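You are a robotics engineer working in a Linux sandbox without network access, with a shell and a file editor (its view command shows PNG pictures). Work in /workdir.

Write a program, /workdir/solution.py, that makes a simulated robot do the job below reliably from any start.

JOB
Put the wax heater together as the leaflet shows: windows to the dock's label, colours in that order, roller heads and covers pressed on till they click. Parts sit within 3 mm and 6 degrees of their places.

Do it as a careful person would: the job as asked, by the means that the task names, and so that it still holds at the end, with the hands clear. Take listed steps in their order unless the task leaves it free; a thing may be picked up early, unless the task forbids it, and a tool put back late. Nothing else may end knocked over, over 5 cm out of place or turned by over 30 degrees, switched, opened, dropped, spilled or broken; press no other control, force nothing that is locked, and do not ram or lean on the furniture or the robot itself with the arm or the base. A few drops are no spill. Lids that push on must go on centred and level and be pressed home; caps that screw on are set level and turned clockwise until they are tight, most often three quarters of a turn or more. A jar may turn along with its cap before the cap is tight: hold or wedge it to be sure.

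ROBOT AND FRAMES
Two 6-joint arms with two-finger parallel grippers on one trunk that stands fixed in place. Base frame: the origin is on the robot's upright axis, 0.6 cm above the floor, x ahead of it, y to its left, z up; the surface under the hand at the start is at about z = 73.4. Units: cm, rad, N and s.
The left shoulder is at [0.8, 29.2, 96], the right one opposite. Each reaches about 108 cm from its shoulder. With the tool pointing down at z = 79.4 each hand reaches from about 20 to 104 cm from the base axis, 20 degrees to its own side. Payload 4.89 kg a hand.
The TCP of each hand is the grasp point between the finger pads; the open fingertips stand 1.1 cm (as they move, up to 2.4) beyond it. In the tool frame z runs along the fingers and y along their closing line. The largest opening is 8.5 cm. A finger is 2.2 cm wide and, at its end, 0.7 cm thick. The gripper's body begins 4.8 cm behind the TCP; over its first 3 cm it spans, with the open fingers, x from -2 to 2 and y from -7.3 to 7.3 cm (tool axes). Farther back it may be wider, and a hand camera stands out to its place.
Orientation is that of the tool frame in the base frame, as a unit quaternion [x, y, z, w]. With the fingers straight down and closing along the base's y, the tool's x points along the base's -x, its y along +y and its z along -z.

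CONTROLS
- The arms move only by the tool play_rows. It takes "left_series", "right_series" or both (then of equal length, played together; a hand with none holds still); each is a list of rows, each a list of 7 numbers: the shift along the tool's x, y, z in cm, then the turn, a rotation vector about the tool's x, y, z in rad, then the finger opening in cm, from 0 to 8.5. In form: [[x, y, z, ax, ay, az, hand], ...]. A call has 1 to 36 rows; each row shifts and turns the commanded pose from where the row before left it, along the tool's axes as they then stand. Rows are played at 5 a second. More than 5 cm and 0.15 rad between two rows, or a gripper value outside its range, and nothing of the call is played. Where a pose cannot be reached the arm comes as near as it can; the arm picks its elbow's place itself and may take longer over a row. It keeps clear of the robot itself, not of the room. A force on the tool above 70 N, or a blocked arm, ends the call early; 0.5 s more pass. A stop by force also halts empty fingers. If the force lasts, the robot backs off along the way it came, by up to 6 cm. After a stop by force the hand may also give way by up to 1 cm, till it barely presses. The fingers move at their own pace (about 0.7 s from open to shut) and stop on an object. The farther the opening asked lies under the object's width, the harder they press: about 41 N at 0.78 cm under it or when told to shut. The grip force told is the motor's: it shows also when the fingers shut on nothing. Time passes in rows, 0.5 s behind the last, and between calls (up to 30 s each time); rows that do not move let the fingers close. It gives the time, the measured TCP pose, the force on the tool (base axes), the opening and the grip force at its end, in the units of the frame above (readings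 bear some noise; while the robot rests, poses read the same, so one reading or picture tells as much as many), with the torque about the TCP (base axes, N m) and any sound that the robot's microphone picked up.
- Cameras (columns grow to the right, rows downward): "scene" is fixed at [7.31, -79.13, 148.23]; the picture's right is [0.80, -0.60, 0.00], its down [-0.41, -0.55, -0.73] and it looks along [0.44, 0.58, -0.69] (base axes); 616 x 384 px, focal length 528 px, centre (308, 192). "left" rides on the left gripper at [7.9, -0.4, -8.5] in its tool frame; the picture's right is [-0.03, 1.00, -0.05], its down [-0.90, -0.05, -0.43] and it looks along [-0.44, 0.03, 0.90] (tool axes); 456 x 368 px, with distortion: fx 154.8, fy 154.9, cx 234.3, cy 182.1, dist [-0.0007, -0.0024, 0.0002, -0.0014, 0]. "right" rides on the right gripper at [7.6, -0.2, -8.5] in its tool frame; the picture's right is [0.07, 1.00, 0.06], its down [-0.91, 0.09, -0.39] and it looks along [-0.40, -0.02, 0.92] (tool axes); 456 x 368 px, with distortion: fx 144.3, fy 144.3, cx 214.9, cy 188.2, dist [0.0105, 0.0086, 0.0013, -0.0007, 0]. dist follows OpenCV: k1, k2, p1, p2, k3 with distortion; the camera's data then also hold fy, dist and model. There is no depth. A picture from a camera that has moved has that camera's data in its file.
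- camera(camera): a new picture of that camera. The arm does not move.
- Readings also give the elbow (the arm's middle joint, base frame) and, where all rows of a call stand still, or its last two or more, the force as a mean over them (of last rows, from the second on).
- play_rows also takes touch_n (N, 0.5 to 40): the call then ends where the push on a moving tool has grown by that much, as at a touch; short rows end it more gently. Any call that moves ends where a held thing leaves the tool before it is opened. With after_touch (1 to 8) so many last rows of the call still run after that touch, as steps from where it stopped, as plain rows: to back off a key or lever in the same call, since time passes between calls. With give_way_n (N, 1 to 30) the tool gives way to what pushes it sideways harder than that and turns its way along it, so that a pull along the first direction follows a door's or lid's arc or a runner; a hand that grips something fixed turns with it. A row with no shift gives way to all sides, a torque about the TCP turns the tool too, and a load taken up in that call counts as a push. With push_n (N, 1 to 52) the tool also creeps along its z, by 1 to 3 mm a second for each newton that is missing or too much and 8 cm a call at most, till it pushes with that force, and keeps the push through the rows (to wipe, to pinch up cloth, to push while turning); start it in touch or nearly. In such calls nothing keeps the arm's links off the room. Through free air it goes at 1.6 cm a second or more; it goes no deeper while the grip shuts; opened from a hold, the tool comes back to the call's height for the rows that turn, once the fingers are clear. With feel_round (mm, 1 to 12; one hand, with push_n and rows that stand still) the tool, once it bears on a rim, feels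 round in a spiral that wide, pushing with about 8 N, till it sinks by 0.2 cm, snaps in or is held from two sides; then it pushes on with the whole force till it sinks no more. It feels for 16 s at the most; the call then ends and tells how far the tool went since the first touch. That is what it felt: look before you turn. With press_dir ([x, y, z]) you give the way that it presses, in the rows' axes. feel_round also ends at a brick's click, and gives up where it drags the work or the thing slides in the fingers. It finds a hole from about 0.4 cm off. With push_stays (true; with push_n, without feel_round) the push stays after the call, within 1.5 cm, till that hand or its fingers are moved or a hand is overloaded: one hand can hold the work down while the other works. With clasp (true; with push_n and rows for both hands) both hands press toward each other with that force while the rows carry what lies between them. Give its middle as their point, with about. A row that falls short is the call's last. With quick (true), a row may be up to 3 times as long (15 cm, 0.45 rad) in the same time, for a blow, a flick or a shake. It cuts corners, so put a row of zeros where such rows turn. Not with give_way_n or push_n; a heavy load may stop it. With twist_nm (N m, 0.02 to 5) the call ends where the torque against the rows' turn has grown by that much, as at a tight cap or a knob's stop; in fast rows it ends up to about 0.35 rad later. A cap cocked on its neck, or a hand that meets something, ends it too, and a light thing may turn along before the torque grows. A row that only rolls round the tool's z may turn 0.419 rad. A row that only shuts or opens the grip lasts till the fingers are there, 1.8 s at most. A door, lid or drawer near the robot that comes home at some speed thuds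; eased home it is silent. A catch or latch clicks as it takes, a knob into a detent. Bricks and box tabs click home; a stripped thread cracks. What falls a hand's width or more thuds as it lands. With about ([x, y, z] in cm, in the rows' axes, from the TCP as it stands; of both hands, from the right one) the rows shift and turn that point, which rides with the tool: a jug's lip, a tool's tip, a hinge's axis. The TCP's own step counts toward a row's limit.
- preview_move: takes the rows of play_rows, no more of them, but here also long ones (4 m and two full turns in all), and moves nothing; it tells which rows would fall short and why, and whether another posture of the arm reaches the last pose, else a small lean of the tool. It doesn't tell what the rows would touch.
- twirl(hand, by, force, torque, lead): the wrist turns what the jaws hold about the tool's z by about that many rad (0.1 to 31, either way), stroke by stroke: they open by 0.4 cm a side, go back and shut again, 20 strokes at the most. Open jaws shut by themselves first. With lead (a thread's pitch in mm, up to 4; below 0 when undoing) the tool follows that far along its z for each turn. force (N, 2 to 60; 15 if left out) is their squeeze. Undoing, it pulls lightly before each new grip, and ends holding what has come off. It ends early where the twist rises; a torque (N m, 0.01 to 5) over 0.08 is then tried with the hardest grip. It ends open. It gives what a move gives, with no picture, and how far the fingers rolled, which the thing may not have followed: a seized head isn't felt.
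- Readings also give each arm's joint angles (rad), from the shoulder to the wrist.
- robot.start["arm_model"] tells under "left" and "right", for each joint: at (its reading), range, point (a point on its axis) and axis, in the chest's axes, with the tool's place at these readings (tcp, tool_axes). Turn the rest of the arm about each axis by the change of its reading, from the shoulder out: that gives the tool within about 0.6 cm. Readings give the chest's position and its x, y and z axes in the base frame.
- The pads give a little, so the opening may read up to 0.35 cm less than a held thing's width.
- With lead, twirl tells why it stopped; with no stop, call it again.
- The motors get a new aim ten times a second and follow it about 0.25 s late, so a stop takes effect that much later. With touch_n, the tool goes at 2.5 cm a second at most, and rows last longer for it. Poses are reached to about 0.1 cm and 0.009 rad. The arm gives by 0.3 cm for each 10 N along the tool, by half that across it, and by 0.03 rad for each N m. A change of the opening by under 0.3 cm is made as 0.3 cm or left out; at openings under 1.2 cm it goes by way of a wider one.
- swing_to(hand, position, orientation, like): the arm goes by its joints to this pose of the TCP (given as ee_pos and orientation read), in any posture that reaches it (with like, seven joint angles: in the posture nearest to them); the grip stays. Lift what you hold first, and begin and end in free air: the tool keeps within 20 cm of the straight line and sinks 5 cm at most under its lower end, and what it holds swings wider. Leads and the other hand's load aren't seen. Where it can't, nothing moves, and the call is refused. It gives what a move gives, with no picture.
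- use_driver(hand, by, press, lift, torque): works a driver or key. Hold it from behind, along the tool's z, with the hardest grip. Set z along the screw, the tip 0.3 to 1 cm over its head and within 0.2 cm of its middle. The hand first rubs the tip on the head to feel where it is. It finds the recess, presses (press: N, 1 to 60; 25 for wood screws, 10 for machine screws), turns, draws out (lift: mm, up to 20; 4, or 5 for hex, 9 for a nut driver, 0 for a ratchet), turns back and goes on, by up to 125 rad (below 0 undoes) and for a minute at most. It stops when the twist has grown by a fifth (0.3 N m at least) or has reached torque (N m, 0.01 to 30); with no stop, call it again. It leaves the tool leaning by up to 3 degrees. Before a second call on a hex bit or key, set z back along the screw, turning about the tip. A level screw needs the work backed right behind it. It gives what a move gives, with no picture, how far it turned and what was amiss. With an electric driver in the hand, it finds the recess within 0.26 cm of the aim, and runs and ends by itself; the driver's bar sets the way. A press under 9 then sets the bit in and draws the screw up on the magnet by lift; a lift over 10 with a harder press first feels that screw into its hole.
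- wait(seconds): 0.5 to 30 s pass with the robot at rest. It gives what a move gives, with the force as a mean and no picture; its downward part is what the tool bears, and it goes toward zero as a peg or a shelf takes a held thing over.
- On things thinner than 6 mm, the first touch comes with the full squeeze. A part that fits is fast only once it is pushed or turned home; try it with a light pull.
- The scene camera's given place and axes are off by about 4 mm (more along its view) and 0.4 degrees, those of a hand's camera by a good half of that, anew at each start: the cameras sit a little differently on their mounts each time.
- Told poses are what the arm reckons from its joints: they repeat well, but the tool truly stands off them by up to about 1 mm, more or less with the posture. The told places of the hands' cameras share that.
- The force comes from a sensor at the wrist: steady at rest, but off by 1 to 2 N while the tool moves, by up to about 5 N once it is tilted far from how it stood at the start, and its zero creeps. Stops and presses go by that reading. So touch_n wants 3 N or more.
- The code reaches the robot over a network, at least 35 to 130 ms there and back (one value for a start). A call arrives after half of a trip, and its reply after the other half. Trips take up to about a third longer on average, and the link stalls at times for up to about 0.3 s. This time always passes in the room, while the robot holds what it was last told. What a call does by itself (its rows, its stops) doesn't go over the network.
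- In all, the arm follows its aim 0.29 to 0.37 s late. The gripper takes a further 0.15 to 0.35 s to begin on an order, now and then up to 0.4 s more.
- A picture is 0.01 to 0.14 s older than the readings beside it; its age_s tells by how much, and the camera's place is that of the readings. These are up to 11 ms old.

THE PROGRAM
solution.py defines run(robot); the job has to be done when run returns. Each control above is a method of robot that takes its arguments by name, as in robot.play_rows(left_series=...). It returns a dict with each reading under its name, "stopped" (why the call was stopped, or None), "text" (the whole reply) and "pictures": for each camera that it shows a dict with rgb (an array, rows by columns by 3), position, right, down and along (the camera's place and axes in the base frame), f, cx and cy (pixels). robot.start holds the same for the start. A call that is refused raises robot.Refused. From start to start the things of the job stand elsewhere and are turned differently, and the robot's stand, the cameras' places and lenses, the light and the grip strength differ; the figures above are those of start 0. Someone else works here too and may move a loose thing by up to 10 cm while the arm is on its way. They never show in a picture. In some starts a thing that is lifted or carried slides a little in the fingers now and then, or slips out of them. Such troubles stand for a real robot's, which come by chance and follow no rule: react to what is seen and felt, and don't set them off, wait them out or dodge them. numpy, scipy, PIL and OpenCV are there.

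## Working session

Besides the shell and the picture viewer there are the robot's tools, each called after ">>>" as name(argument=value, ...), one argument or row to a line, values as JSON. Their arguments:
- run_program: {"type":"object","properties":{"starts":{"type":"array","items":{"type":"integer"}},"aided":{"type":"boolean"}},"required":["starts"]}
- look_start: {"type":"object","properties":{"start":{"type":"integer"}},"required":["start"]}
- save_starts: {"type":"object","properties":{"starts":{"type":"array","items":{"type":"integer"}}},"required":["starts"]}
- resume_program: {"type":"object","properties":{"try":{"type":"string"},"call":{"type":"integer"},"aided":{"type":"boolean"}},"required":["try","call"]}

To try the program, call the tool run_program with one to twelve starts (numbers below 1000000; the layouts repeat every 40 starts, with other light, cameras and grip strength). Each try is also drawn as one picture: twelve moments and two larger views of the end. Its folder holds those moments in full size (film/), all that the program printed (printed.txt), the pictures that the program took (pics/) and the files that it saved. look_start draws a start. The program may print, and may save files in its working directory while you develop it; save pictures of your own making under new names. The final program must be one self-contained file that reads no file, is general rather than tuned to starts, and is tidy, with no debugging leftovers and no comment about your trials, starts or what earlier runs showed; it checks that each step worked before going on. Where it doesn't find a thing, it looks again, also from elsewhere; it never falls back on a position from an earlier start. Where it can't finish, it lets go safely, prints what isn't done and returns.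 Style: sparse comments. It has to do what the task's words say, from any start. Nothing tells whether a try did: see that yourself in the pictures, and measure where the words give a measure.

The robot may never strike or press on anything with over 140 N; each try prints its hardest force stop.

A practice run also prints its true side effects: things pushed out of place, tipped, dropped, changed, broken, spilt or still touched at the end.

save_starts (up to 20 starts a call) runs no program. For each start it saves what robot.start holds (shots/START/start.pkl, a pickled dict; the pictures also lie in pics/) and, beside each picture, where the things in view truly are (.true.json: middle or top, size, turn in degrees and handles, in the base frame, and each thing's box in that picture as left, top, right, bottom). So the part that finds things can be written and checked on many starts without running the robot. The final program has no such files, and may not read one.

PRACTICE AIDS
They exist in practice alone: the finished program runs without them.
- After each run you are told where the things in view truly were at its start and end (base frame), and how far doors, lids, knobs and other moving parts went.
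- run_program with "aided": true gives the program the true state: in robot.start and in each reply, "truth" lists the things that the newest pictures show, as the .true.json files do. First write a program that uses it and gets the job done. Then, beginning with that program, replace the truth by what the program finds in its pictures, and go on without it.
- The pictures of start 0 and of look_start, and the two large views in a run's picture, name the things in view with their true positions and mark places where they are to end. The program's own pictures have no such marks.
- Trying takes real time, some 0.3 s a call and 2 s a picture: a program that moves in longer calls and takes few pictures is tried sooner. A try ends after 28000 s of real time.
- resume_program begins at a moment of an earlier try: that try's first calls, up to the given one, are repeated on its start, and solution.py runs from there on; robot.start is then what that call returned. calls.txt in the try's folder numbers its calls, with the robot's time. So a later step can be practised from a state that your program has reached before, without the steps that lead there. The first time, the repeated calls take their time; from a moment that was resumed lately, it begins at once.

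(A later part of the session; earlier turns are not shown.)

```bash
cd /workdir && cat src/e_search.py
```

```text
# ---------------------------------------------------------------- searching

def rectangles(image, size, step, count, band, ring=0.75):
    """The best places for a bright rectangle: (score, row, column, degrees) of each."""
    half = np.ceil((norm(size) / 2 + 2 * ring) / step) * step
    cells = grid((-half, half + step / 2), (-half, half + step / 2), 0, step)
    angles = np.arange(0, 90 if size[0] == size[1] else 180, 5 if max(size) > 8 else 10)
    scores = []
    for angle in angles:
        beyond = (abs(apply(spin(Z, -angle), cells)[..., :2]) - np.array(size) / 2).max(2)
        inside = np.clip(0.5 - beyond / step, 0, 1)
        around = np.clip(0.5 - (beyond - ring) / step, 0, 1) - inside
        inside -= np.clip(0.5 - (beyond + band) / step, 0, 1)
        scores.append(cv2.filter2D(image, -1, inside / inside.sum() - around / around.sum()))
    best = np.max(scores, 0)
    peaks = np.argwhere((best == cv2.dilate(best, np.ones((9, 9)))) & (best > 0.04))
    return sorted(((best[r, c], r, c, angles[np.argmax([s[r, c] for s in scores])]) for r, c in peaks),
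                  reverse=True)[:count]


def spot_dock(views):
    """Rough pose of the dock, label toward the robot, or None."""
    found = []
    for top in np.arange(76.5, 81.6, 1.0):
        plane = grid((20, 110), (-45, 45), top, 0.5)
        layers = np.array([view.values(view.map(purple), plane) for view in views])
        image = np.nansum(layers, 0) / (np.isfinite(layers).sum(0) + 0.2)
        found += [(score, angle, *plane[r, c])
                  for score, r, c, angle in rectangles(image, (23.6, 7.6), 0.5, 1, 5.0, 2.5)]
    if not found or max(found)[0] < 0.35:
        return None
    _, angle, x, y, top = max(found)
    return shift(x, y, top - 3.6) @ spin(Z, angle - 180)


def learn_colours(dock, views):
    """Note how each camera renders the board and the mat."""
    board = apply(dock, grid((-28, 28), (-20, 10), 0, 1.0))
    mat = apply(dock, np.vstack([grid(xs, (-20, 15), TABLE, 1.0) for xs in ((-48, -33), (33, 48))]))
    for camera in {view.camera for view in views}:
        own = [view for view in views if view.camera is camera]
        camera.board, camera.mat = (
            np.ma.median(np.ma.masked_invalid(np.vstack([view.values(view.rgb, points[norm(points - view.eye, axis=2) < 50])
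                                                         for view in own])), 0).filled(np.median(own[0].raw))
            for points in (board, mat))


FLAT = np.diag([1, 1, 0, 0, 0, 0.3])[[0, 1, 5]]
FREE = np.diag([1, 1, 0.3, 0.05, 0.05, 0.3])
RESTS = (np.eye(4), spin(X, 90), spin(Y, 90))


def nearest_views(views, pose, count=8):
    seeing = [view for view in views if view.sees(place(pose)[None])[0]]
    return sorted(seeing, key=lambda view: norm(view.eye - place(pose)))[:count]


def boxes_near(boxes, pose, radius):
    return [solid for solid in boxes if norm(place(solid) - place(pose)) < radius + norm(solid[:3, :3])]


def focus(glow, dock, views, plane):
    """The views laid over each other on a level plane, where only things at its height are sharp."""
    feature, low, high = glow
    points = apply(dock.astype(np.float32), plane)
    total, weights = 0, 0.05
    for view in views:
        layer = np.clip((view.values(view.map(feature), points) - low) / (high - low), 0, 1)
        weight = np.minimum(30 / norm(points - view.eye, axis=2), 1) ** 4 * np.isfinite(layer)
        total, weights = total + weight * np.nan_to_num(layer), weights + weight
    return total / weights


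def leaflet_box(dock, views):
    """The space that the leaflet takes up behind the board, found by its white foot."""
    plane = grid((-40, 50), (12, 36), TABLE + 0.3, 0.5)
    feet = [dock @ shift(*plane[r, c, :2], TABLE) @ spin(Z, (angle + 90) % 180 - 90) @ shift(y=-1.7) for score, r, c, angle
            in rectangles(focus((white, 1.2, 2.0), dock, views, plane), (42, 3), 0.5, 3, 1.5, 1.5)
            if score > 0.15 and abs(angle - 90) > 60]
    foot, width = dock @ shift(5, 14, TABLE), 70
    if feet:
        page = refine(LEAFLET, feet[0] @ spin(X, -20), views, [dock @ DOCK_BODY], 2 * FLAT, (2, 2, 1.4, 1, 0.6, 0.4))
        foot, width = page @ spin(X, 20), 46
    return foot @ pose_of([[width / 2, 0, 0], [0, 10, 5], [0, 0, 13.75]], (0, 14.4, 13.75))


def guesses(kind, dock, views, boxes, area, count):
    """Resting poses at which the top face looks like this kind from all sides."""
    found = []
    for rest, level in itertools.product(RESTS, (0, TABLE)):
        size = (abs(rest[:3, :3]) @ kind.size).round(2)
        plane = grid(*area, level + size[2] - 0.05, 0.25)
        image = focus(kind.glow, dock, views, plane)
        for score, r, c, angle in rectangles(image, size[:2], 0.25, 4 * count, 0.4 if kind is HEATER else 1.0):
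            x, y, _ = plane[r, c]
            off_board = max(abs(x) - 30, abs(y + 4.5) - 16.5)
            pose = dock @ shift(x, y, level + size[2] / 2) @ spin(Z, angle) @ rest
            if (off_board > 0 if level else off_board < 3) and gaps(pose @ kind.box, boxes).min() > -0.8:
                found.append((score, pose))
    return sorted(found, key=lambda guess: -guess[0])[:count]


def over_board(points):
    return (abs(points[..., 0]) < 30) & (abs(points[..., 1] + 4.5) < 16.5)


def ground(x, y):
    return 0.0 if over_board(np.array([x, y])) else TABLE


def footing(kind, pose, dock, others):
    """Gap to the nearest thing. The dock and its stacks are hollow, so a part may reach into them."""
    props = np.array([*dock @ FIXTURES, *others])
    x, y, z = place(inv(dock) @ props).T
    gap = gaps(pose @ kind.box, props)[0]
    return np.where((abs(x) < 9) & (abs(y) < 0.3) & (z > 1), np.maximum(gap, 0), gap).min()


class Fit:
    """A part fitted to the pictures: resting flat, or leaning where there is something to lean on."""
    REACHES = (0.7, 0.5, 0.3, 0.2)

    def __init__(self, kind, pose, dock, views, others):
        self.kind, self.views = kind, views
        self.boxes = boxes_near([*dock @ SCREENS, *others], pose, 15)
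        props = [*dock @ FIXTURES, *others]
        axis = abs(pose[2, :3]).argmax()
        flat = nudged(pose, np.r_[0, 0, 0, turn_between(pose[:3, axis] * np.sign(pose[2, axis]), Z)])
        flat[2, 3] = dock[2, 3] + ground(*place(inv(dock) @ flat)[:2]) + kind.size[axis] / 2
        self.pose = refine(kind.shape, flat, views, self.boxes, FLAT, self.REACHES)
        self.share, self.evidence = support(kind.shape, self.pose, views, self.boxes)
        room = np.sort(gaps(self.pose @ kind.box, props)[0])
        levels = {ground(x, y) for x, y, _ in apply(inv(dock) @ self.pose @ kind.box, CUBE)}
        if abs(pose - flat)[2].max() > 0.05 or (self.share > 0.15 and (room[1] < 0.5 or len(levels) > 1)):
            leaning = refine(kind.shape, pose, views, self.boxes, FREE, (0.7, 0.5, *self.REACHES[1:]))
            share, evidence = support(kind.shape, leaning, views, self.boxes)
            rests = -0.5 < footing(kind, leaning, dock, others) < 0.3
            if rests and evidence > self.evidence * (0.9 if room[0] < -0.25 else 1.2):
                self.pose, self.share, self.evidence = leaning, share, evidence


def resting(kind, dock, views, others, area, count):
    """Fits for up to `count` parts of a kind that rest on a face in an area of the dock's frame."""
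    for _, pose in guesses(kind, dock, views, [*dock @ FIXTURES[2:], *others], area, 4 + 3 * count):
        near = nearest_views(views, pose)
        for flip in kind.flips if near else ():
            yield Fit(kind, pose @ flip, dock, near, others)


def panes(pose, view, dock, boxes):
    """Patches of a cover's picture, each seen through one pair of faces against board or mat.

    Gives near face, far face, whether on the mat, size, brightness and blueness of each.
    """
    eye, half = apply(inv(pose), view.eye), COVER.size / 2
    side = unit(cross(eye, X + 0.3 * Y))
    points = grid((-4.4, 4.4), (-4.4, 4.4), 0, 0.16) @ np.array([side, cross(unit(eye), side), unit(eye)])
    ray = points - eye
    enter, leave = (-np.sign(ray) * half - eye) / ray, (np.sign(ray) * half - eye) / ray
    near = ((np.arange(3) + 3 * (ray < 0)) * (enter == enter.max(2, keepdims=True))).max(2)
    far = ((np.arange(3) + 3 * (ray > 0)) * (leave == leave.min(2, keepdims=True))).max(2)
    start, ray = apply(inv(dock), view.eye), ray @ (inv(dock) @ pose)[:3, :3].T
    high, low = (start - ray * (start[2] - level) / ray[..., 2:] for level in (0, TABLE))
    on_mat = ~over_board(high) & ~over_board(low) & (abs(low[..., 0]) < 50) & (low[..., 1] > -23.5)
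    plain = (enter.max(2) < leave.min(2)) & (over_board(high) | on_mat) & view.sees(apply(dock, high + 0.1 * Z), boxes)
    labels = np.where(plain, 1 + near + 6 * far + 36 * on_mat, 0).astype(np.uint8)
    labels[cv2.erode(labels, None) != cv2.dilate(labels, None)] = 0
    _, g, b = np.moveaxis(np.log(sample(view.rgb, view.project(apply(pose, points))) / view.camera.board), 2, 0)
    patches = (labels == label for label in np.unique(labels) if label)
    return np.reshape([(near[at][0], far[at][0], on_mat[at][0], at.sum(), np.percentile(g[at], 30), np.median((b - g)[at]))
                       for at in patches if at.sum() > 8], (-1, 6))


def open_ends(pose, view, dock, boxes):
    """How well a picture fits a cover in this pose and in its next three quarter turns about y."""
    patches = panes(pose, view, dock, boxes)
    near, far, on_mat = patches[:, :3].T.astype(int)
    weight = np.sqrt(np.minimum(patches[:, 3] / 60, 1))
    related = ((near == near[:, None]) | (far == far[:, None])) & (on_mat == on_mat[:, None])
    facing_up, scores = np.r_[-pose[2, :3], pose[2, :3]], []
    for open_face in (2, 0, 5, 3):
        colour = np.where(on_mat[:, None], (view.camera.mat / view.camera.board)[1:], 1)
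        for face, light, gloss in ((far, -facing_up[far], (0.29, 0.26)), (near, facing_up[near], (0.45, 0.47))):
            walled = colour * (0.51, 0.576) + (0.3, 0.275) + np.outer(np.maximum(light, 0), gloss)
            colour = np.where((face == open_face)[:, None], colour, walled)
        misfit = (patches[:, 4:] - np.log(colour) @ [[1, -1], [0, 1]]) / (0.2, 0.03)
        agreement = (1 / (1 + (misfit[:, None] - misfit) ** 2)).sum(2)
        scores.append((related * np.minimum(weight, weight[:, None]) * agreement).sum() / 2)
    return scores


def examine(kind, pose, dock, views, others):
    """Fit a part and tell which way round it is; gives the fit and how clear that is (1 is enough)."""
    fit = Fit(kind, pose, dock, views, others)
    if kind is COVER:
        scores = np.sum([open_ends(fit.pose, view, dock, [*fit.boxes, *dock @ STOPS]) for view in views], 0)
        fit.pose = fit.pose @ spin(Y, 90 * scores.argmax())
        return fit, np.diff(np.sort(scores))[-1]
    fits = sorted([fit] + [Fit(kind, fit.pose @ flip, dock, views, others) for flip in kind.flips[1:]],
                  key=lambda option: -option.evidence)
    return fits[0], 10 * (1 - fits[1].evidence / max(fits[0].evidence, 1))


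def fit_in_hand(kind, views, hold, screens):
    """Where a part sits in the tool frame of the first view, at or near `hold`, and what share of its edges show."""
    tool, fits = views[0].tool, []
    views[0].clear[:] = 1
    freedom = np.diag([0.3, 0.05, 0.3, 0, 0.02, 0])[[0, 1, 2, 4]] @ np.kron(np.eye(2), tool[:3, :3].T)
    for slide, angle in [(0, 0), *itertools.product((0.4, 0.8, 1.2), np.arange(0.3, 6.2, 0.63))]:
        start = tool @ shift(slide * np.sin(angle), 0, slide * np.cos(angle)) @ hold
        pose = refine(kind.outline, start, views, screens, freedom, (0.3, 0.2, 0.15))
        share, _ = support(kind.outline, pose, views, screens)
        fits.append((share - 0.05 * (slide + (slide > 0)), share, inv(tool) @ pose))
    _, share, hold = max(fits, key=lambda fit: fit[0])
    return hold, share


# ---------------------------------------------------------------- parts that have tumbled

FACE_NORMALS = np.repeat(np.vstack([np.eye(3), -np.eye(3)]), 16, 0)
FACE_POINTS = np.array([sign * np.roll((1, u, v), axis) for sign in (1, -1) for axis in range(3)
                        for u, v in itertools.product((-0.85, -0.3, 0.3, 0.85), repeat=2)])


class Glow:
    """Where the pictures look like a kind of part, leaving out the things that are known to."""

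    def __init__(self, kind, views, lookalikes):
        feature, low, high = kind.glow
        self.kind, self.images = kind, {}
        for view in views:
            free = view.clear & view.camera.clear_of(inv(view.pose) @ grown(lookalikes, 0.2), view.clear.shape)
            self.images[view] = np.where(free, np.clip((view.map(feature) - low) / (high - low), 0, 1), np.nan)

    def at(self, points):
        total, weights = 0, 0.5
        for view, image in self.images.items():
            values = sample(image, view.project(points))
            weight = np.minimum(30 / norm(points - view.eye, axis=-1), 1) ** 4 * np.isfinite(values)
            total, weights = total + weight * np.sqrt(np.nan_to_num(values)), weights + weight
        return total / weights

    def spots(self, dock, area, count):
        """Points that look so from all sides."""
        points = apply(dock, np.array([grid(*area, z, 0.7) for z in np.arange(0.5, 20)])).astype(np.float32)
        volume = np.array([cv2.GaussianBlur(self.at(level), (0, 0), 1.2) for level in points])
        for _ in range(count):
            peak = points[np.unravel_index(volume.argmax(), volume.shape)]
            volume[norm((points - peak)[..., :2], axis=-1) < 5] = 0
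            yield peak

    def cover(self, poses, views):
        """How much of the glow each pose accounts for, less the dark that it would light up."""
        points = (poses @ self.kind.box)[:, :3, :3] @ FACE_POINTS.T + poses[:, :3, 3:]
        points, normals = points.transpose(0, 2, 1), FACE_NORMALS @ poses[:, :3, :3].transpose(0, 2, 1)
        side, area = self.kind.shape.side, abs(FACE_NORMALS) @ (1 / self.kind.size)
        tone, total = side + (1 - side) * np.maximum(normals[..., 2], 0), 0
        for view in views:
            gain = np.nan_to_num(tone * (sample(self.images[view], view.project(points)) - 0.3 * tone))
            total = total + gain * np.maximum(dot(normals, unit(view.eye - place(poses))[:, None]), 0)
        return 10 * total @ area / area.sum() / len(views)


def jittered(poses, rng, move, twist):
    turned = Rotation.from_rotvec(rng.normal(0, twist, (len(poses), 3))).as_matrix() @ poses[:, :3, :3]
    return frames(*turned.transpose(2, 0, 1), place(poses) + rng.normal(0, move, (len(poses), 3)))


def tumbled(glow, spot, dock, others):
    """Fits for a part that lies near a spot at any angle."""
    kind, rng = glow.kind, np.random.default_rng(0)
    views = nearest_views(glow.images, shift(*spot))
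    props = boxes_near([*dock @ FIXTURES, *others], shift(*spot), 11)
    if len(views) < 2 or not props:
        return []

    def merit(poses, strictness):
        gap = gaps(poses @ kind.box, props).min(1)
        return glow.cover(poses, views[:6]) - strictness * np.maximum(abs(gap) - 0.2, 0)

    poses = jittered(np.tile(shift(*spot - Z), (1500, 1, 1)), rng, 0.6 + kind.size.max() / 10, 3)
    poses = poses[np.argsort(-merit(poses, 0.02))[:30]]
    for scale in 0.8 ** np.arange(10):
        brood = np.vstack([poses, jittered(np.tile(poses, (15, 1, 1)), rng, 0.6 * scale, 0.25 * scale)])
        merits = merit(brood, 0.03 / scale).reshape(16, -1)
        poses = brood.reshape(16, -1, 4, 4)[merits.argmax(0), np.arange(len(poses))]
    distinct = []
    for pose in poses[np.argsort(-merits.max(0))]:
        corners = apply(pose @ kind.box, CUBE)[:, None]
        if all(norm(corners - apply(other @ kind.box, CUBE), axis=2).min(1).max() > 0.6 for other in distinct):
            distinct.append(pose)
    return [Fit(kind, pose @ flip, dock, views, others) for pose in distinct[:8] for flip in kind.flips]
```

```bash
cd /workdir && cat src/a_geometry.py src/b_shapes.py
```

```text
"""Assemble the roll-on wax heater: heaters, cartridges, roller heads, covers.

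Units are cm and rad. Poses are 4x4 matrices in the base frame; a box is the
4x4 matrix that maps the cube [-1, 1]^3 onto it. A part's x is its width, y its
thickness and z points to its top. The dock's frame lies on the board under the
dock's middle, with x along the slots and the label on the -y side.
"""
import collections
import functools
import itertools
import re

import cv2
import numpy as np
from numpy.linalg import inv, norm
from scipy.sparse.csgraph import dijkstra
from scipy.spatial.transform import Rotation

X, Y, Z = np.eye(3)
HANDS = ('left', 'right')
CUBE = np.array(list(itertools.product((-1.0, 1.0), repeat=3)))
PAIRS = np.triu_indices(6, 1)


# ---------------------------------------------------------------- geometry

def dot(a, b):
    return np.einsum('...i,...i', a, b)


def unit(v):
    return v / np.sqrt(dot(v, v) + 1e-18)[..., None]


def cross(a, b):
    return a[..., [1, 2, 0]] * b[..., [2, 0, 1]] - a[..., [2, 0, 1]] * b[..., [1, 2, 0]]


def pose_of(axes, origin):
    pose = np.eye(4)
    pose[:3, :3], pose[:3, 3] = axes, origin
    return pose


def frames(x, y, z, origin):
    """Poses or boxes from arrays of their columns."""
    result = np.zeros(origin.shape[:-1] + (4, 4))
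    for k, column in enumerate((x, y, z, origin)):
        result[..., :3, k] = column
    result[..., 3, 3] = 1
    return result


def slid(pose, way, distances):
    """The pose at each of these distances along a way."""
    return frames(*pose[:3, :3].T, place(pose) + np.outer(distances, way))


def shift(x=0.0, y=0.0, z=0.0):
    return pose_of(np.eye(3), (x, y, z))


def turn(vector):
    return pose_of(cv2.Rodrigues(np.array(vector, float))[0], 0)


def spin(axis, degrees):
    return turn(axis * np.radians(degrees))


def turn_vector(pose):
    return Rotation.from_matrix(pose[:3, :3]).as_rotvec()


def turn_between(a, b):
    return unit(cross(a, b)) * np.arctan2(norm(cross(a, b)), a @ b)


def place(pose):
    return pose[..., :3, 3]


def tilt(tool):
    return np.arccos(np.clip(-tool[..., 2, 2], -1, 1))


def apply(pose, points):
    return points @ pose[:3, :3].T + pose[:3, 3]


def nudged(pose, twist):
    """The pose shifted by twist[:3] and turned about its origin by twist[3:]."""
    return pose_of(turn(twist[3:])[:3, :3] @ pose[:3, :3], place(pose) + twist[:3])


def box(size, centre=(0, 0, 0)):
    return pose_of(np.diag(size) / 2, centre)


def span(xs, ys, zs):
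    ends = np.array([xs, ys, zs], float)
    return box(np.ptp(ends, axis=1), ends.mean(1))


def rod(start, end, side, radius):
    run = (end - start) / 2
    return frames(run + radius * unit(run), radius * side, radius * unit(cross(run, side)), start + run)


def grown(boxes, margin):
    boxes = np.array(boxes, float)
    boxes[..., :3, :3] *= 1 + margin / norm(boxes[..., :3, :3], axis=-2, keepdims=True)
    return boxes


def gaps(first, second):
    """Clearance of every pair of boxes, negative where they overlap (a lower bound)."""
    a, b = np.array(first, ndmin=3)[..., :, None, :3, :], np.array(second, ndmin=3)[..., None, :, :3, :]
    apart = a[..., 3] - b[..., 3]
    beyond = abs(apart) - abs(a[..., :3]).sum(-1) - abs(b[..., :3]).sum(-1)
    result = np.maximum(np.maximum(beyond[..., 0], beyond[..., 1]), beyond[..., 2])
    near = np.nonzero(result < 3.5)
    edges = np.concatenate([solid[near] for solid in np.broadcast_arrays(a[..., :3], b[..., :3])], 2)
    rows = edges.transpose(0, 2, 1)
    axes = unit(cross(rows[:, PAIRS[0]], rows[:, PAIRS[1]]) + 1e-6 * Z)
    result[near] = (abs(dot(axes, apart[near][:, None])) - abs(axes @ edges).sum(2)).max(1)
    return result


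def hidden(eye, points, boxes):
    """Which points have one of the boxes between them and the eye."""
    result = np.zeros(points.shape[:-1], bool)
    for solid in boxes:
        back = inv(solid)
        start = apply(back, eye)
        ray = apply(back, points) - start + 1e-9
        one, two = (-1 - start) / ray, (1 - start) / ray
        enter, leave = np.minimum(one, two).max(-1), np.maximum(one, two).min(-1)
        result |= (enter < leave) & (enter < 1) & (leave > 0)
    return result


def fingertip(opening):
    """How far the fingertips stand beyond the TCP."""
    return np.sqrt(5.75 ** 2 - (opening / 2 - 0.57) ** 2) - 3.3


def gripper_boxes(opening):
    """Pads, their backs, finger joints, links, body and collar in the tool frame."""
    half, tip = opening / 2, fingertip(opening)
    swing = 0.58 - np.arcsin((half - 0.55) / 5.75)
    knuckle = np.array([0, 3.06 + 3.17 * np.cos(swing), 3.17 * np.sin(swing) - 8.35])
    joint = np.array([0, half + 2.57, tip - 5.1])
    link = pose_of(np.column_stack([2 * X, 2.2 * Y, (joint - knuckle) / 2]),
                   (joint + knuckle) / 2 - 1.4 * Y)
    finger = [span((-1.1, 1.1), (half, half + 0.8), (tip - 3.75, tip)),
              span((-0.8, 0.8), (half, half + 1.3), (tip - 4.5, tip - 1.0)),
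              span((-1.9, 1.9), (half, half + 3.1), (tip - 5.8, tip - 3.9)), link]
    mirror = np.diag([1, -1, 1, 1])
    return np.array([side @ piece for piece in finger for side in (np.eye(4), mirror)]
                    + [span((-2, 2), (-6.8, 6.8), (-9.5, -5.8)),
                       span((-2, 2), (-3, 3), (-7, -4.8)),
                       span((-3.9, 3.9), (-4.3, 4.3), (-30, -7.3))]
                    + [span((-x, x), (-y, y), (-16, -8.3)) for x, y in ((5.3, 2.6), (2.6, 5.3), (4.2, 4.2))])


# ---------------------------------------------------------------- what things look like

def purple(view):
    logs = np.log(view.rgb)
    chroma = logs - logs[..., 1:2]
    grey = (np.ptp(logs, axis=2) < 0.3) & (view.clear > 0)
    red, _, blue = np.moveaxis(chroma - np.median(chroma[grey], 0), 2, 0)
    return (blue > 0.25) & (blue > red) & (red > 0.05)


def dock_glow(view):
    return view.rgb @ np.float32([0, -0.7, 1])


def channels(view):
    """Red, green and blue, scaled so that the board reads 1."""
    return np.moveaxis(view.rgb / view.camera.board, 2, 0)


def white(view):
    return np.maximum(channels(view).min(0), 0.7)


def yellow(view):
    r, g, b = channels(view)
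    return np.minimum(r, g) - b


def pink(view):
    r, g, b = channels(view)
    return np.maximum(r - g + (np.minimum(b, 2 * r - 1.5 * b) - g) / 2, 0)


def green(view):
    r, g, b = channels(view)
    mat = view.camera.mat / view.camera.board
    return np.maximum(g * mat[2] / mat[1] - b - 2 * np.maximum(r - g, 0), 0)


def sheen(view):
    """Clear plastic is lighter and bluer than both the board and the mat."""
    r, g, b = channels(view)
    mr, mg, mb = view.camera.mat / view.camera.board
    return np.minimum(3 * b - 2 * g + (g - r) * (1 - 3 * mb + 2 * mg) / max(mg - mr, 0.1), 2.2)


def bluish(view):
    r, g, b = (cv2.GaussianBlur(channel, (0, 0), 1.0) for channel in channels(view))
    mr, mg, mb = view.camera.mat / view.camera.board
    tint = b - g + (g - r) * (mg - mb) / max(mg - mr, 0.1)
    return np.minimum(0.7 + 10 * tint, 1.5 * (view.map(sheen) - 0.9))


def tones(view):
    return np.log(view.rgb + 8)


class Shape:
    """Boxes, each with the radii of its edges and a tone, cut into short pieces of edge.

    `feature` turns a view into an image in which the thing is bright. Upright
    faces show `side` of a top face's tone; a hole is a flat box with a low tone.
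    With `tones` as the feature every edge counts, whichever side of it is brighter.
    """

    def __init__(self, feature, contrast, side, solids):
        self.feature, self.contrast, self.side, self.solids = feature, contrast, side, solids
        self.middles = np.array([place(solid) for solid, _, _ in solids])
        self.halves = np.array([np.diag(solid)[:3] + (0.01 if tone < 0.5 else 0) for solid, _, tone in solids])
        self.tones = np.array([tone for _, _, tone in solids])
        pieces = {}
        for (solid, radii, _), k, one, two in itertools.product(solids, range(3), (-1, 1), (-1, 1)):
            run, a, b = (solid[:3, (k + i) % 3] for i in range(3))
            length = 2 * norm(run) - 0.3
            count = int(np.ceil(length / 1.7))
            for i in range(count):
                point = place(solid) + one * a + two * b + unit(run) * length * ((i + 0.5) / count - 0.5)
                pieces[tuple(point)] = (point, unit(run) * length / count, unit(one * a) + unit(two * b), radii[k])
        self.corner, self.along, self.outward, self.radius = map(np.array, zip(*pieces.values()))

    def shade(self, eye, up, points):
        """How bright the shape is along the rays to these points, all in its own frame."""
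        ray = (points - eye + 1e-9)[:, None]
        enter = (self.middles - eye - np.sign(ray) * self.halves) / ray
        leave = (self.middles - eye + np.sign(ray) * self.halves) / ray
        depth = np.where(enter.max(2) < leave.min(2), enter.max(2), np.inf)
        each, solid = np.arange(len(points)), depth.argmin(1)
        face = enter[each, solid].argmax(1)
        if self.feature is tones:
            return np.isfinite(depth.min(1)) * (1 + 3 * solid + face * (self.tones[solid] == 1))
        light = np.maximum(-np.sign(ray[each, 0, face]) * up[face], 0)
        return np.isfinite(depth.min(1)) * self.tones[solid] * (self.side + (1 - self.side) * light)

    def edges(self, eye, up):
        """The pieces that show from the eye: point, run, way to the bright side, weight."""
        sight = unit(eye - self.corner)
        across = unit(cross(self.along, sight))
        rise = self.shade(eye, up, self.corner + 0.12 * across) - self.shade(eye, up, self.corner - 0.12 * across)
        outline = (sight * self.outward).min(1, keepdims=True) < 0
        bulge = np.where(outline, across * np.sign(dot(across, self.outward))[:, None], unit(self.outward))
        points = self.corner + self.radius[:, None] * (bulge - self.outward)
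        use = (abs(rise) > 0.1) & ((sight * self.outward).max(1) > 0)
        return points[use], self.along[use], (across * np.sign(rise)[:, None])[use], np.minimum(abs(rise[use]) / 0.6, 1)


TABLE = -1.2
SLOTS = (-7.6, 0.0, 7.6)
SHARP = (0, 0, 0)
DOCK = Shape(dock_glow, 12, 0.4, [(box((23.6, 7.6, 3.6), (0, 0, 1.8)), (0.1, 0.1, 0.6), 1)]
             + [(box((5.8, 3.6, 0), (x, 0, 3.6)), SHARP, 0.4) for x in SLOTS])
LEAFLET = Shape(white, 0.5, 1, [(box((42, 0.05, 28.2), (0, 0, 14.1)), SHARP, 1)])


class Kind:
    """A kind of part.

    `glow` is a feature with the values between which it starts to look like one.
    A fit that shows the share `sure` of its edges is beyond doubt.
    Seated, its middle is `home` above the board; its foot enters the seat at `mouth`.
    It has to be pushed, by `pushes` in turn, over the last `tight` cm.
    """

    def __init__(self, name, size, shape, glow, step, home, mouth, tight, pushes, body=None):
        self.name, self.size, self.box, self.shape, self.glow = name, np.array(size), box(size), shape, glow
        self.step, self.home, self.mouth, self.depth = step, home, mouth, mouth - home + size[2] / 2
        self.tight, self.pushes, self.clicks = tight, pushes, step > 1
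        self.body = self.box if body is None else body
        self.flips = (np.eye(4), spin(X, 180), spin(Y, 180), spin(Z, 180))[:(4, 2, 2, 1)[step]]
        self.sure = (0.55, 0.4, 0.45, 0.4)[step]
        self.outline = Shape(tones, 0.15, 0, shape.solids)


def cartridge(colour, contrast):
    body, neck = box((4.7, 2.3, 10.4), (0, 0, -0.4)), box((4, 1.55, 0.8), (0, 0, 5.2))
    shape = Shape(colour, contrast, 0.45, [(body, (0, 0, 0.25), 1), (neck, SHARP, 1)])
    return Kind(colour.__name__ + ' cartridge', (4.7, 2.3, 11.2), shape, (colour, contrast / 2, 3 * contrast),
                step=1, home=9.25, mouth=11.85, tight=8.2, pushes=(42, 52), body=body)


HEATER = Kind('heater', (5.6, 3.4, 10.6),
              Shape(white, 0.25, 0.35, [(box((5.6, 3.4, 10.6)), (0, 0, 0.3), 1),
                                        (box((4.9, 2.7, 0), (0, 0, 5.3)), SHARP, 0),
                                        (box((1.5, 0, 5.5), (0, -1.7, 1.4)), SHARP, -0.5),
                                        (box((0.45, 0, 5.3), (-1.5, -1.7, 1.35)), SHARP, -0.5),
                                        (box((0.45, 0, 5.3), (1.5, -1.7, 1.35)), SHARP, -0.5)]),
              (white, 1.2, 2.6), step=0, home=6.55, mouth=3.6, tight=0.5, pushes=(25,))
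HEAD = Kind('roller head', (4.7, 2.3, 2.9),
            Shape(white, 0.3, 0.15, [(box((4.7, 2.3, 1.8), (0, 0, -0.55)), (0, 0, 0.1), 1),
                                     (box((4.5, 1.5, 1.8), (0, 0, 0.55)), (0.7, 0, 0), 0.6),
                                     (box((4.1, 1.7, 0), (0, 0, -1.45)), SHARP, -1)]),
            (white, 1.4, 2.6), step=2, home=15.45, mouth=14.85, tight=0.9, pushes=(32, 44, 52))
COVER = Kind('cover', (5.6, 3.4, 5.6), Shape(sheen, 0.25, 0.15, [(box((5.6, 3.4, 5.6)), (0.1, 0.1, 0.1), 1)]),
             (bluish, 0, 1), step=3, home=14.65, mouth=16.9, tight=0.3, pushes=(30, 42, 52))
CARTRIDGES = [cartridge(yellow, 0.2), cartridge(pink, 0.15), cartridge(green, 0.1)]

BOARD = span((-30, 30), (-21, 12), (-3, 0))
TABLE_TOP = span((-53, 120), (-24.8, 60), (-20, TABLE))
DOCK_BODY = box((23.6, 7.6, 3.6), (0, 0, 1.8))
STOPS = ([box((4.6, 9.6, 0.9), (x, 0, 0.45)) for x in (-9.1, 9.1)] + [box((25.6, 4.6, 0.9), (0, 0, 0.45))])
HOLDERS = [box(size, (24.5 + x, y + row, 1.1)) for row in (2, -7, -16) for size, x, y in (
    ((6.3, 0.6, 2.2), 0, -1.65), ((6.3, 0.6, 2.2), 0, 1.65), ((0.6, 3.9, 2.2), -2.85, 0), ((0.6, 3.9, 2.2), 2.85, 0))]
FIXTURES = np.array([TABLE_TOP, BOARD, DOCK_BODY, *STOPS, *HOLDERS])
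SCREENS = np.array([DOCK_BODY] + [box((6.3, 3.9, 2.2), (24.5, row, 1.1)) for row in (2, -7, -16)])
```

```bash
cd /workdir && cat dev/wrap.py | head -120 && cat dev/edit.py dev/ev.sh && ls dev runs | head -150 | tr '\n' ' '
```

```text
import pickle, time, traceback
np.set_printoptions(precision=2, suppress=True, linewidth=170)
JOB = None; LOG = []; OUT = []; T0 = time.time()
TN = {'heater': 'cartridge heater', 'roller head': 'roller head', 'cover': 'dust cover', **{k.name: k.name.replace(' ', ' wax ') for k in CARTRIDGES}}
class Spy:
    def __init__(s, r): s.r = r; s.start = s.last = r.start; s.Refused = r.Refused; s.n = 0
    def play_rows(s, **k):
        key = [a for a in k if 'series' in a][0]; rows = k[key]
        drop = DROP and JOB and JOB.held and len(k) == 1 and len(rows) > 9 and rows[0][6] == 0 and DICE.random() < DROP * len(rows) / 36
        if drop:
            i = DICE.integers(1, len(rows) - 3); w = min(s.last[key.split('_')[0] + '_opening'] + 1.5, 8.5)
            i = min(i, 27); k[key] = rows[:i] + [[*r[:6], w] for r in rows[i:i + 4]] + [[0.] * 6 + [w]] * 2 + [[0.] * 7] * 3
        s.n += 1; s.last = s.r.play_rows(**k)
        if drop: note('drop', JOB.held.kind.name, int(i), len(rows)); s.last['stopped'] = s.last['stopped'] or 'test drop'
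        LOG.append(dict(tag='rows', n=s.n, args=k, state={a: b for a, b in s.last.items() if a not in ('pictures', 'truth')}))
        h = [l for l in s.last['text'].splitlines() if 'heard' in l and 'snap' not in l]
        if h: note('HEARD', h)
        return s.last
    def camera(s, camera):
        s.n += 1; r = s.r.camera(camera=camera)
        LOG.append(dict(tag='pic', n=s.n, cam=camera, pic=r['pictures'][camera], truth=r.get('truth') or [], state={a: b for a, b in s.last.items() if a not in ('pictures', 'truth', 'text', 'arm_model')}))
        return r
    def __getattr__(s, a): s.n += 1; return getattr(s.r, a)
def true_near(name, pose, back=1):
    T = [t for l in [l for l in LOG if l['tag'] == 'pic'][-back:] for t in l['truth'] if t['name'] == TN[name]]
    return min(T, key=lambda t: norm(place(pose) - t['centre'])) if T else None
def note(tag, *a, **k):
    LOG.append(dict(tag=tag, n=SPY.n, a=[x if isinstance(x, (str, int, float, list, np.ndarray)) else str(x) for x in a], **k)); e = ''
    if 'pose' in k:
        t = true_near(a[0], k['pose'], {'found': 12, 'inspect': 3}.get(tag, 1)); P = k['pose']
        if t: e = f" | true-est {np.array(t['centre']) - place(P)} yaw {(t['yaw'] - np.degrees(np.arctan2(P[1, 0], P[0, 0])) + 90) % 180 - 90:.1f} tilt {t['tilt']}/{np.degrees(np.arccos(np.clip(P[2, 2], -1, 1))):.0f}"
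    OUT.append(f"{SPY.n} {tag} {' '.join(map(str, a))}{e}".replace('np.float64', '')); open('notes.txt', 'w').write('\n'.join(OUT) + '\n')
KINDS = {k.name: k for k in (HEATER, HEAD, COVER, *CARTRIDGES)}
def keep(job, tag='state', *a):
    global JOB; JOB = job
    note(tag, len(job.todo), *a, dock=job.bench.dock, fixed=job.bench.fixed, cameras={h: dict(vars(c)) for h, c in job.rig.cameras.items()}, asked=dict(job.rig.asked),
         parts=[(p.kind.name, p.pose, p.slot) for p in job.bench.parts], todo=[(k.name, s) for k, s in job.todo], active=job.active and job.active.hand)
def restore(job):
    S = SAVED
    if not S: return False
    job.bench = Bench(job.arms, S['dock'], None); job.bench.fixed = S['fixed']; job.rig.asked = S['asked']
    for h, c in S['cameras'].items(): vars(job.rig.cameras[h]).update(c)
    for k, P, s in S['parts']: job.bench.parts.append(Part(KINDS[k], P)); job.bench.parts[-1].slot = s
    job.todo = [(KINDS[k], s) for k, s in S['todo']]; job.active = S['active'] and job.arms[HANDS.index(S['active'])]
    note('dock', dock=S['dock'], cameras=S['cameras'])
    return True
real_run = run
def run(robot):
    global SPY, DICE
    SPY = Spy(robot); DICE = np.random.default_rng(int(abs(sum(robot.start['left_ee_pos'])) * 100))
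    if SAVED: SPY.start = SPY.last = SPY.wait(seconds=.5)
    try: real_run(SPY)
    except Exception: note('CRASH', traceback.format_exc()); print(traceback.format_exc()[-600:])
    pickle.dump(LOG, open('log.pkl', 'wb'))
    print('clock', SPY.last['clock'], 'real', round(time.time() - T0), 'cpu', round(time.process_time()), *[o[:50] for o in OUT if o.split()[1] in ('TROUBLE', 'CRASH') and 'test drop' not in o][:3], sep=' ')
def sub(path, old, new):
    p='/workdir/'+path;s=open(p).read();assert s.count(old)==1,(path,s.count(old),old[:60]);open(p,'w').write(s.replace(old,new))
def between(path, a, b, new):
    p='/workdir/'+path;s=open(p).read();i=s.index(a);j=s.index(b,i) if b else len(s);open(p,'w').write(s[:i]+new+s[j:])
#!/bin/bash
# events of runs
for d in "$@"; do echo "== $d"; grep -E "^[0-9]+ ([A-Z]+|drop) |found [a-z ]+[0-9.]+ 0.3( |$)" runs/$d/notes.txt | grep -v HEARD | sed 's/; the commanded.*//;s/stopped in row//;s/true-est//;s/roller //;s/ cartridge//' | cut -c1-110; done
dev: across.py build.py c1.py c2.py c3.py c4.py covers.py data.py edit.py ends.py ev.sh ex1.py ex2.py ex3.py ex4.py forces.py h1.py heads.py leaf.py lib.py mini.py mock.py mont.py moved.py msgs.py pics.py rect0.py slides.py src_v1 src_v2 stack.py stack0.py stats.py t_hold.py t_plan.py t_search.py t_take.py trace.py v0.py where.py wrap.py x1.py x2.py x3.py  runs: 003_start4 004_start0 005_start0 006_start0 007_start40 007_start41 007_start42 007_start43 008_start44 008_start45 008_start46 008_start47 008_start48 008_start49 008_start50 008_start51 008_start52 008_start53 008_start54 008_start55 009_start56 009_start57 009_start58 009_start59 009_start60 009_start61 009_start62 009_start63 009_start64 009_start65 009_start66 009_start67 010_start68 010_start69 010_start70 010_start71 010_start72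 010_start73 010_start74 010_start75 010_start76 010_start77 010_start78 010_start79 011_start0 011_start15 012_start0 013_start0 013_start3 013_start6 013_start8 014_start0 015_start0 016_start15 016_start18 016_start2 016_start3 016_start6 016_start8 017_start1 017_start12 017_start20 017_start26 017_start30 017_start4 017_start7 017_start9 018_start10 018_start11 018_start13 018_start14 018_start16 018_start17 018_start19 018_start5 
```

```bash
cd /workdir && cat dev/forces.py dev/heads.py dev/trace.py dev/mock.py | cut -c1-170 | head -170
```

```text
import sys,glob,re
for f in sorted(glob.glob('/workdir/runs/'+sys.argv[2]+'/notes.txt')):
    k=None;out=[]
    for l in open(f):
        w=l.split()
        if len(w)<2: continue
        if w[1]=='carried': k=' '.join(w[2:4]); 
        if w[1]=='over' and sys.argv[1] in k: out.append(f'\n  {w[0]}')
        if w[1] in('mouth','lower','light','press') and sys.argv[1] in k:
            v=[float(x) for x in re.findall(r'-?\d+\.\d*',l)]
            out.append(f"{w[1][:2]} {v[2]:.2f}/{v[5]:.0f}{'*' if 'True' in l else ''}{'s' if 'stopped' in l else ''}")
    print(f.split('/')[-2],*out)
# lateral error of head against neck at first touch, and the sinking
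import sys
sys.path.insert(0,'/workdir/dev')
from lib import *
R=[]
for r in sorted(glob.glob('/workdir/runs/'+sys.argv[1])):
    L=runlog(r[14:]);D=[l for l in L if l['tag']=='dock'][0]['dock'];I=inv(D)
    for i,l in enumerate(L):
        if l['tag']=='carried' and 'head' in l['a'][0] and (I@l['pose'])[2,3]>17:
            pic=[p for p in L[:i] if p['tag']=='pic'][-1];h=pic['cam'];T0=tool_of(pic['state'],h)
            tr=[t for p in L[max(i-3,0):i+30] if p['tag']=='pic' for t in p['truth'] if 'centre' in t]
            hd=min([t for t in pic['truth'] if t['name']=='roller head'],key=lambda t:norm(place(l['pose'])-t['centre']))
            c=min([t for t in tr if 'wax cart' in t['name']],key=lambda t:norm(place(l['pose'])-t['centre']))
            S=[];
            for j in range(i+1,min(i+30,len(L))):
                if L[j]['tag'] in('released','PECK'):break
                if L[j]['tag'].strip() in('mouth','light','press'): S.append(tool_of(L[j-1]['state'],h))
            if len(S)<2: continue
            e=apply(I@S[0]@inv(T0),np.array(hd['centre']))-apply(I,np.array(c['centre']));cp=apply(I,np.array(c['centre']));cp[0]-=7.6*round(cp[0]/7.6)
            R.append((round(S[0][2,3]-S[1][2,3],2),r[15:].replace('start',''),l['n'],*e[:2].round(2),round(e[2]-6.25,2),'neck',*cp[:2].round(2),'sink',*[round(S[0][2,3]-s
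R.sort()
for x in R[:12]: print(*x)
E=np.array([[*x[3:6],*x[7:9]] for x in R]);print(len(R));print(np.percentile(E,[2,10,50,90,98],axis=0).T)
import sys,pickle
sys.path.insert(0,'/workdir/dev')
from lib import *
run_,a,b=sys.argv[1],int(sys.argv[2]),int(sys.argv[3])
L=pickle.load(open(f'/workdir/runs/{run_}/log.pkl','rb'))
D=[l for l in L if l['tag']=='dock']
dock=D[0]['dock'] if D else np.eye(4)
for l in L:
    if l['tag']=='rows' and a<=l['n']<=b:
        h='left' if 'left_series' in l['args'] else 'right';s=l['state'];T=inv(dock)@tool_of(s,h)
        o={k:(np.round(v,2) if isinstance(v,list) else v) for k,v in l['args'].items() if 'series' not in k}
        print(l['n'],h[0],len(l['args'][h+'_series']),o,'p',place(T),'z',T[:3,2].round(3).tolist(),'y',T[:3,1].round(3).tolist(),'F',dock[:3,:3].T@s[h+'_ft_force'],'M',do
        if len(sys.argv)>4: print('    ',[x for x in s['text'].splitlines() if not x.startswith(('left_','right_','chest','clock'))])
# kinematic mock: python3 dev/mock.py [layouts]
import os;os.environ['OPENBLAS_NUM_THREADS']='1'
src=open('/workdir/dev/t_plan.py').read();exec(src[:src.index('def one')])
OUT=[]
def note(tag,*a,**k): OUT.append((tag,*a))
def keep(j): pass
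def restore(j): return False
def hazard(B,p):
    x,y,z=apply(inv(B.dock),p).T;return z/10+8*np.exp(np.minimum((.8*z+2-np.minimum(y+24.8,x+53))/4,1))
class MRig:
    def __init__(s,B):
        s.arms=B.arms;s.T={a.hand:a.park for a in s.arms};s.asked=dict.fromkeys(HANDS,OPEN);s.clicked=False;s.state={'left_ft_force':0,'right_ft_force':0,'stopped':None};
    def tool(s,h): return s.T[h]
    def opening(s,h): return s.asked[h] or s.w
    def look(s,h): v=F();v.eye=apply(s.T[h],s.arms[HANDS.index(h)].eye);return v
    def grip(s,h,o): s.asked[h]=o;return s.opening(h)
    def play(s,*a): pass
    def give_way(s,*a): pass
    def follow(s,arm,W):
        if s.job.held and arm is s.job.active: s.legs.append(len(W))
        for w in W:
            n=int(arm.length(s.T[arm.hand],w))+3;s.rows+=n
            if s.job.held and arm is s.job.active: s.risk+=list(hazard(s.job.bench,place(arm.tool(np.linspace(arm.stance(s.T[arm.hand]),arm.stance(w),n))@s.job.hold)))
            s.T[arm.hand]=w
    def probe(s,h,g,*a): s.T[h]=g;return False
    def press(s,h,f,z): s.clicked=True
support=lambda *a:(1,1)
fit_in_hand=lambda k,v,h,s:(h,1);ALWAYS=1
class F: share=1
def examine(k,P,*a): f=F();f.pose=P;return f,9
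_route=route;ST=[0,0,0.]
def route(*a,**k):
    t=time.time();w=_route(*a,**k);ST[w is None]+=1;ST[2]+=time.time()-t;return w
class MJob(Job):
    def __init__(s,B):
        s.rig=MRig(B);s.rig.job=s;s.arms=B.arms;s.bench=B;s.active=s.held=s.hold=s.seen=None;s.todo=list(TASKS);s.phantoms=[];s.sweeps=0
    def survey(s,*a): OUT.append(('sweep',len(s.sweep())))
    def check_windows(s): pass
    def take(s,p,t): s.rig.w=t.grasp.width;return Job.take(s,p,t)
MISHAPS=1
def one(i):
    OUT.clear();ST[:]=0,0,0;J=MJob(bench(i));t0=time.time();J.survey()
    try: J.work()
    except Trouble as t: OUT.append(('STOP',t))
    o=' '.join(f"{a[3][0]}{a[4]}{a[5]}/{a[6]}" if a[0]=='hover' else f'v{a[2]}' if a[0]=='inspect' else ' '.join(map(str,a)) for a in OUT if a[0].isupper() or (a[0]=='hov
    o+=' X '+' '.join(str(a[3]) if a[2]>1 else '--' for a in OUT if a[0]=='across')
    return f'{i}: left {len(J.todo)} rows {J.rig.rows} risk {np.mean(J.rig.risk):.1f}x{len(J.rig.risk)} legs {np.mean(J.rig.legs):.1f} routes {ST[0]}/{ST[1]} {ST[2]:.0f}s
if __name__=='__main__':
    [grasps(k) for k in NAMES]
    print('\n'.join(pmap(one,[int(a) for a in sys.argv[1:]] or range(40))))
```

```bash
cd /workdir && for k in heater cartridge head cover; do echo "#### $k"; python3 dev/forces.py $k '018_start1[0349]' | cut -c1-150 | head -20; done
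```

```text
#### heater
018_start10 
  69 mo 2.14/-0s li -0.04/10 pr -0.06/23 
  96 mo 1.71/-1 lo -0.00/-1 pr -0.05/24 
  121 mo 2.07/1s li 0.00/1 pr -0.13/23
018_start13 
  85 mo 1.77/-1 lo -0.04/-2 pr -0.06/24 
  111 mo 1.83/-1 lo -0.04/-1 pr -0.09/21 
  138 mo 1.72/-1 lo 0.14/3 pr 0.11/23
018_start14 
  71 mo 1.70/-1 lo 0.03/-1 pr -0.09/23 
  98 mo 1.78/-1 lo 0.04/-0 pr -0.04/22 
  125 mo 1.83/-1 lo 0.00/-1 pr -0.04/25
018_start19 
  68 mo 1.69/-1 lo 0.05/-1 pr -0.04/24 
  93 mo 1.74/-1 lo 0.08/1 pr 0.08/24 
  160 mo 1.69/-2 lo 0.07/-1 pr -0.06/24
#### cartridge
018_start10 
  154 mo 7.64/0 lo 0.53/9 pr -0.10/39 
  181 mo 7.77/-0 lo 0.58/11 pr -0.09/39 
  206 mo 7.68/0 lo 1.23/17 pr -0.06/37
018_start13 
  206 mo 7.66/1 lo 0.63/12 pr -0.07/39 
  252 mo 7.75/-1 lo 0.41/10 pr -0.12/41 
  338 mo 7.90/1s li 7.90/9 
  347 mo 7.93/-2s li 7.82/9 lo 0.20/12 pr 0.18/40 pr 0.05/47
018_start14 
  152 mo 7.66/1 lo 0.73/13 pr -0.06/41 
  177 mo 7.62/-0 lo 0.48/9 pr -0.12/40 
  204 mo 7.64/-1 lo 0.70/12 pr -0.10/38
018_start19 
  192 mo 7.65/-0 lo 1.09/18 pr -0.09/39 
  220 mo 7.69/1 lo 0.76/17 pr -0.05/39 
  247 mo 7.65/1 lo 0.99/17 pr -0.07/38
#### head
018_start10 
  271 mo 0.60/-1s li 0.24/19 pr -0.16/30* 
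  296 mo 0.79/-1s li 0.55/18 pr -0.01/29* 
  322 mo 0.71/-1s li 0.41/18 pr -0.12/26*
018_start13 
  416 mo 0.68/-2s li -0.03/18* 
  441 mo 0.72/-2s li 0.47/18 pr -0.02/31* 
  509 mo 0.89/-2s li 0.67/18 pr 0.17/22* pr 0.06/42*
018_start14 
  252 mo 0.63/-1s li 0.38/18 pr -0.06/30* 
  296 mo 0.73/-1s li 0.45/20 pr 0.02/32* 
  339 mo 0.67/1s li 0.44/20 pr -0.03/20*
018_start19 
  277 mo 0.65/0s li 0.08/12* 
  319 mo 0.71/4s li 0.67/20 pr 0.63/31 pr -0.55/38
#### cover
018_start10 
  347 mo 4.45/-2 lo 0.16/1 pr 0.00/28* 
  373 mo 4.49/-2 lo 0.03/0 pr -0.15/30* 
  420 mo 4.51/-3 lo 0.18/1 pr 0.03/29*
018_start13 
  557 mo 4.42/-1 lo 0.14/2 pr -0.02/31* 
  605 mo 4.42/-1 lo 0.12/1 pr -0.05/31* 
  652 mo 4.51/2 lo 0.14/5 pr -0.01/27*
018_start14 
  365 mo 4.56/-1 lo 0.16/1 pr 0.02/27* 
  411 mo 4.45/-1 lo 0.11/2 pr -0.04/29* 
  445 mo 4.46/1 lo 0.27/10 pr 0.14/29*
018_start19
```

```bash
cd /workdir && python3 dev/heads.py '01[0-8]_*' 2>&1 | tail -20 | cut -c1-150; dev/ev.sh 018_start17 018_start19
```

```text
Traceback (most recent call last):
  File "/workdir/dev/heads.py", line 7, in <module>
    L=runlog(r[14:]);D=[l for l in L if l['tag']=='dock'][0]['dock'];I=inv(D)
                       ~~~~~~~~~~~~~~~~~~~~~~~~~~~~~~~~~~~~~^^^^^^^^
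KeyError: 'dock'
== 018_start17
55 MOVE head early
215 TROUBLE  6 (left hand): the held thing left the tool
250 MOVE pink 0.25
349 MOVE head 0.25
458 TROUBLE the arm fell short
462 TROUBLE the arm fell short
466 TROUBLE the arm fell short
470 TROUBLE the arm fell short
474 TROUBLE the arm fell short
478 TROUBLE the arm fell short
482 TROUBLE the arm fell short
486 TROUBLE the arm fell short
== 018_start19
92 SLID heater |  [ 0.02 -0.03 -0.09] yaw 0.2 tilt 0/1
113 TROUBLE  5 (left hand): the held thing left the tool
219 SLID green |  [-0.06 -0.13 -0.02] yaw 0.2 tilt 3/2
291 MOVE head 0.25
323 PECK head -0.55
329 TROUBLE the head does not go into its seat
335 SLID head |  [ 0.08 -0.02  0.04] yaw -0.1 tilt 13/5
336 TROUBLE  12 (right hand): the held thing left the tool
343 TROUBLE the tool met something
352 TROUBLE the tool met something
361 TROUBLE the tool met something
370 TROUBLE the tool met something
379 TROUBLE the tool met something
389 TROUBLE the tool met something
```

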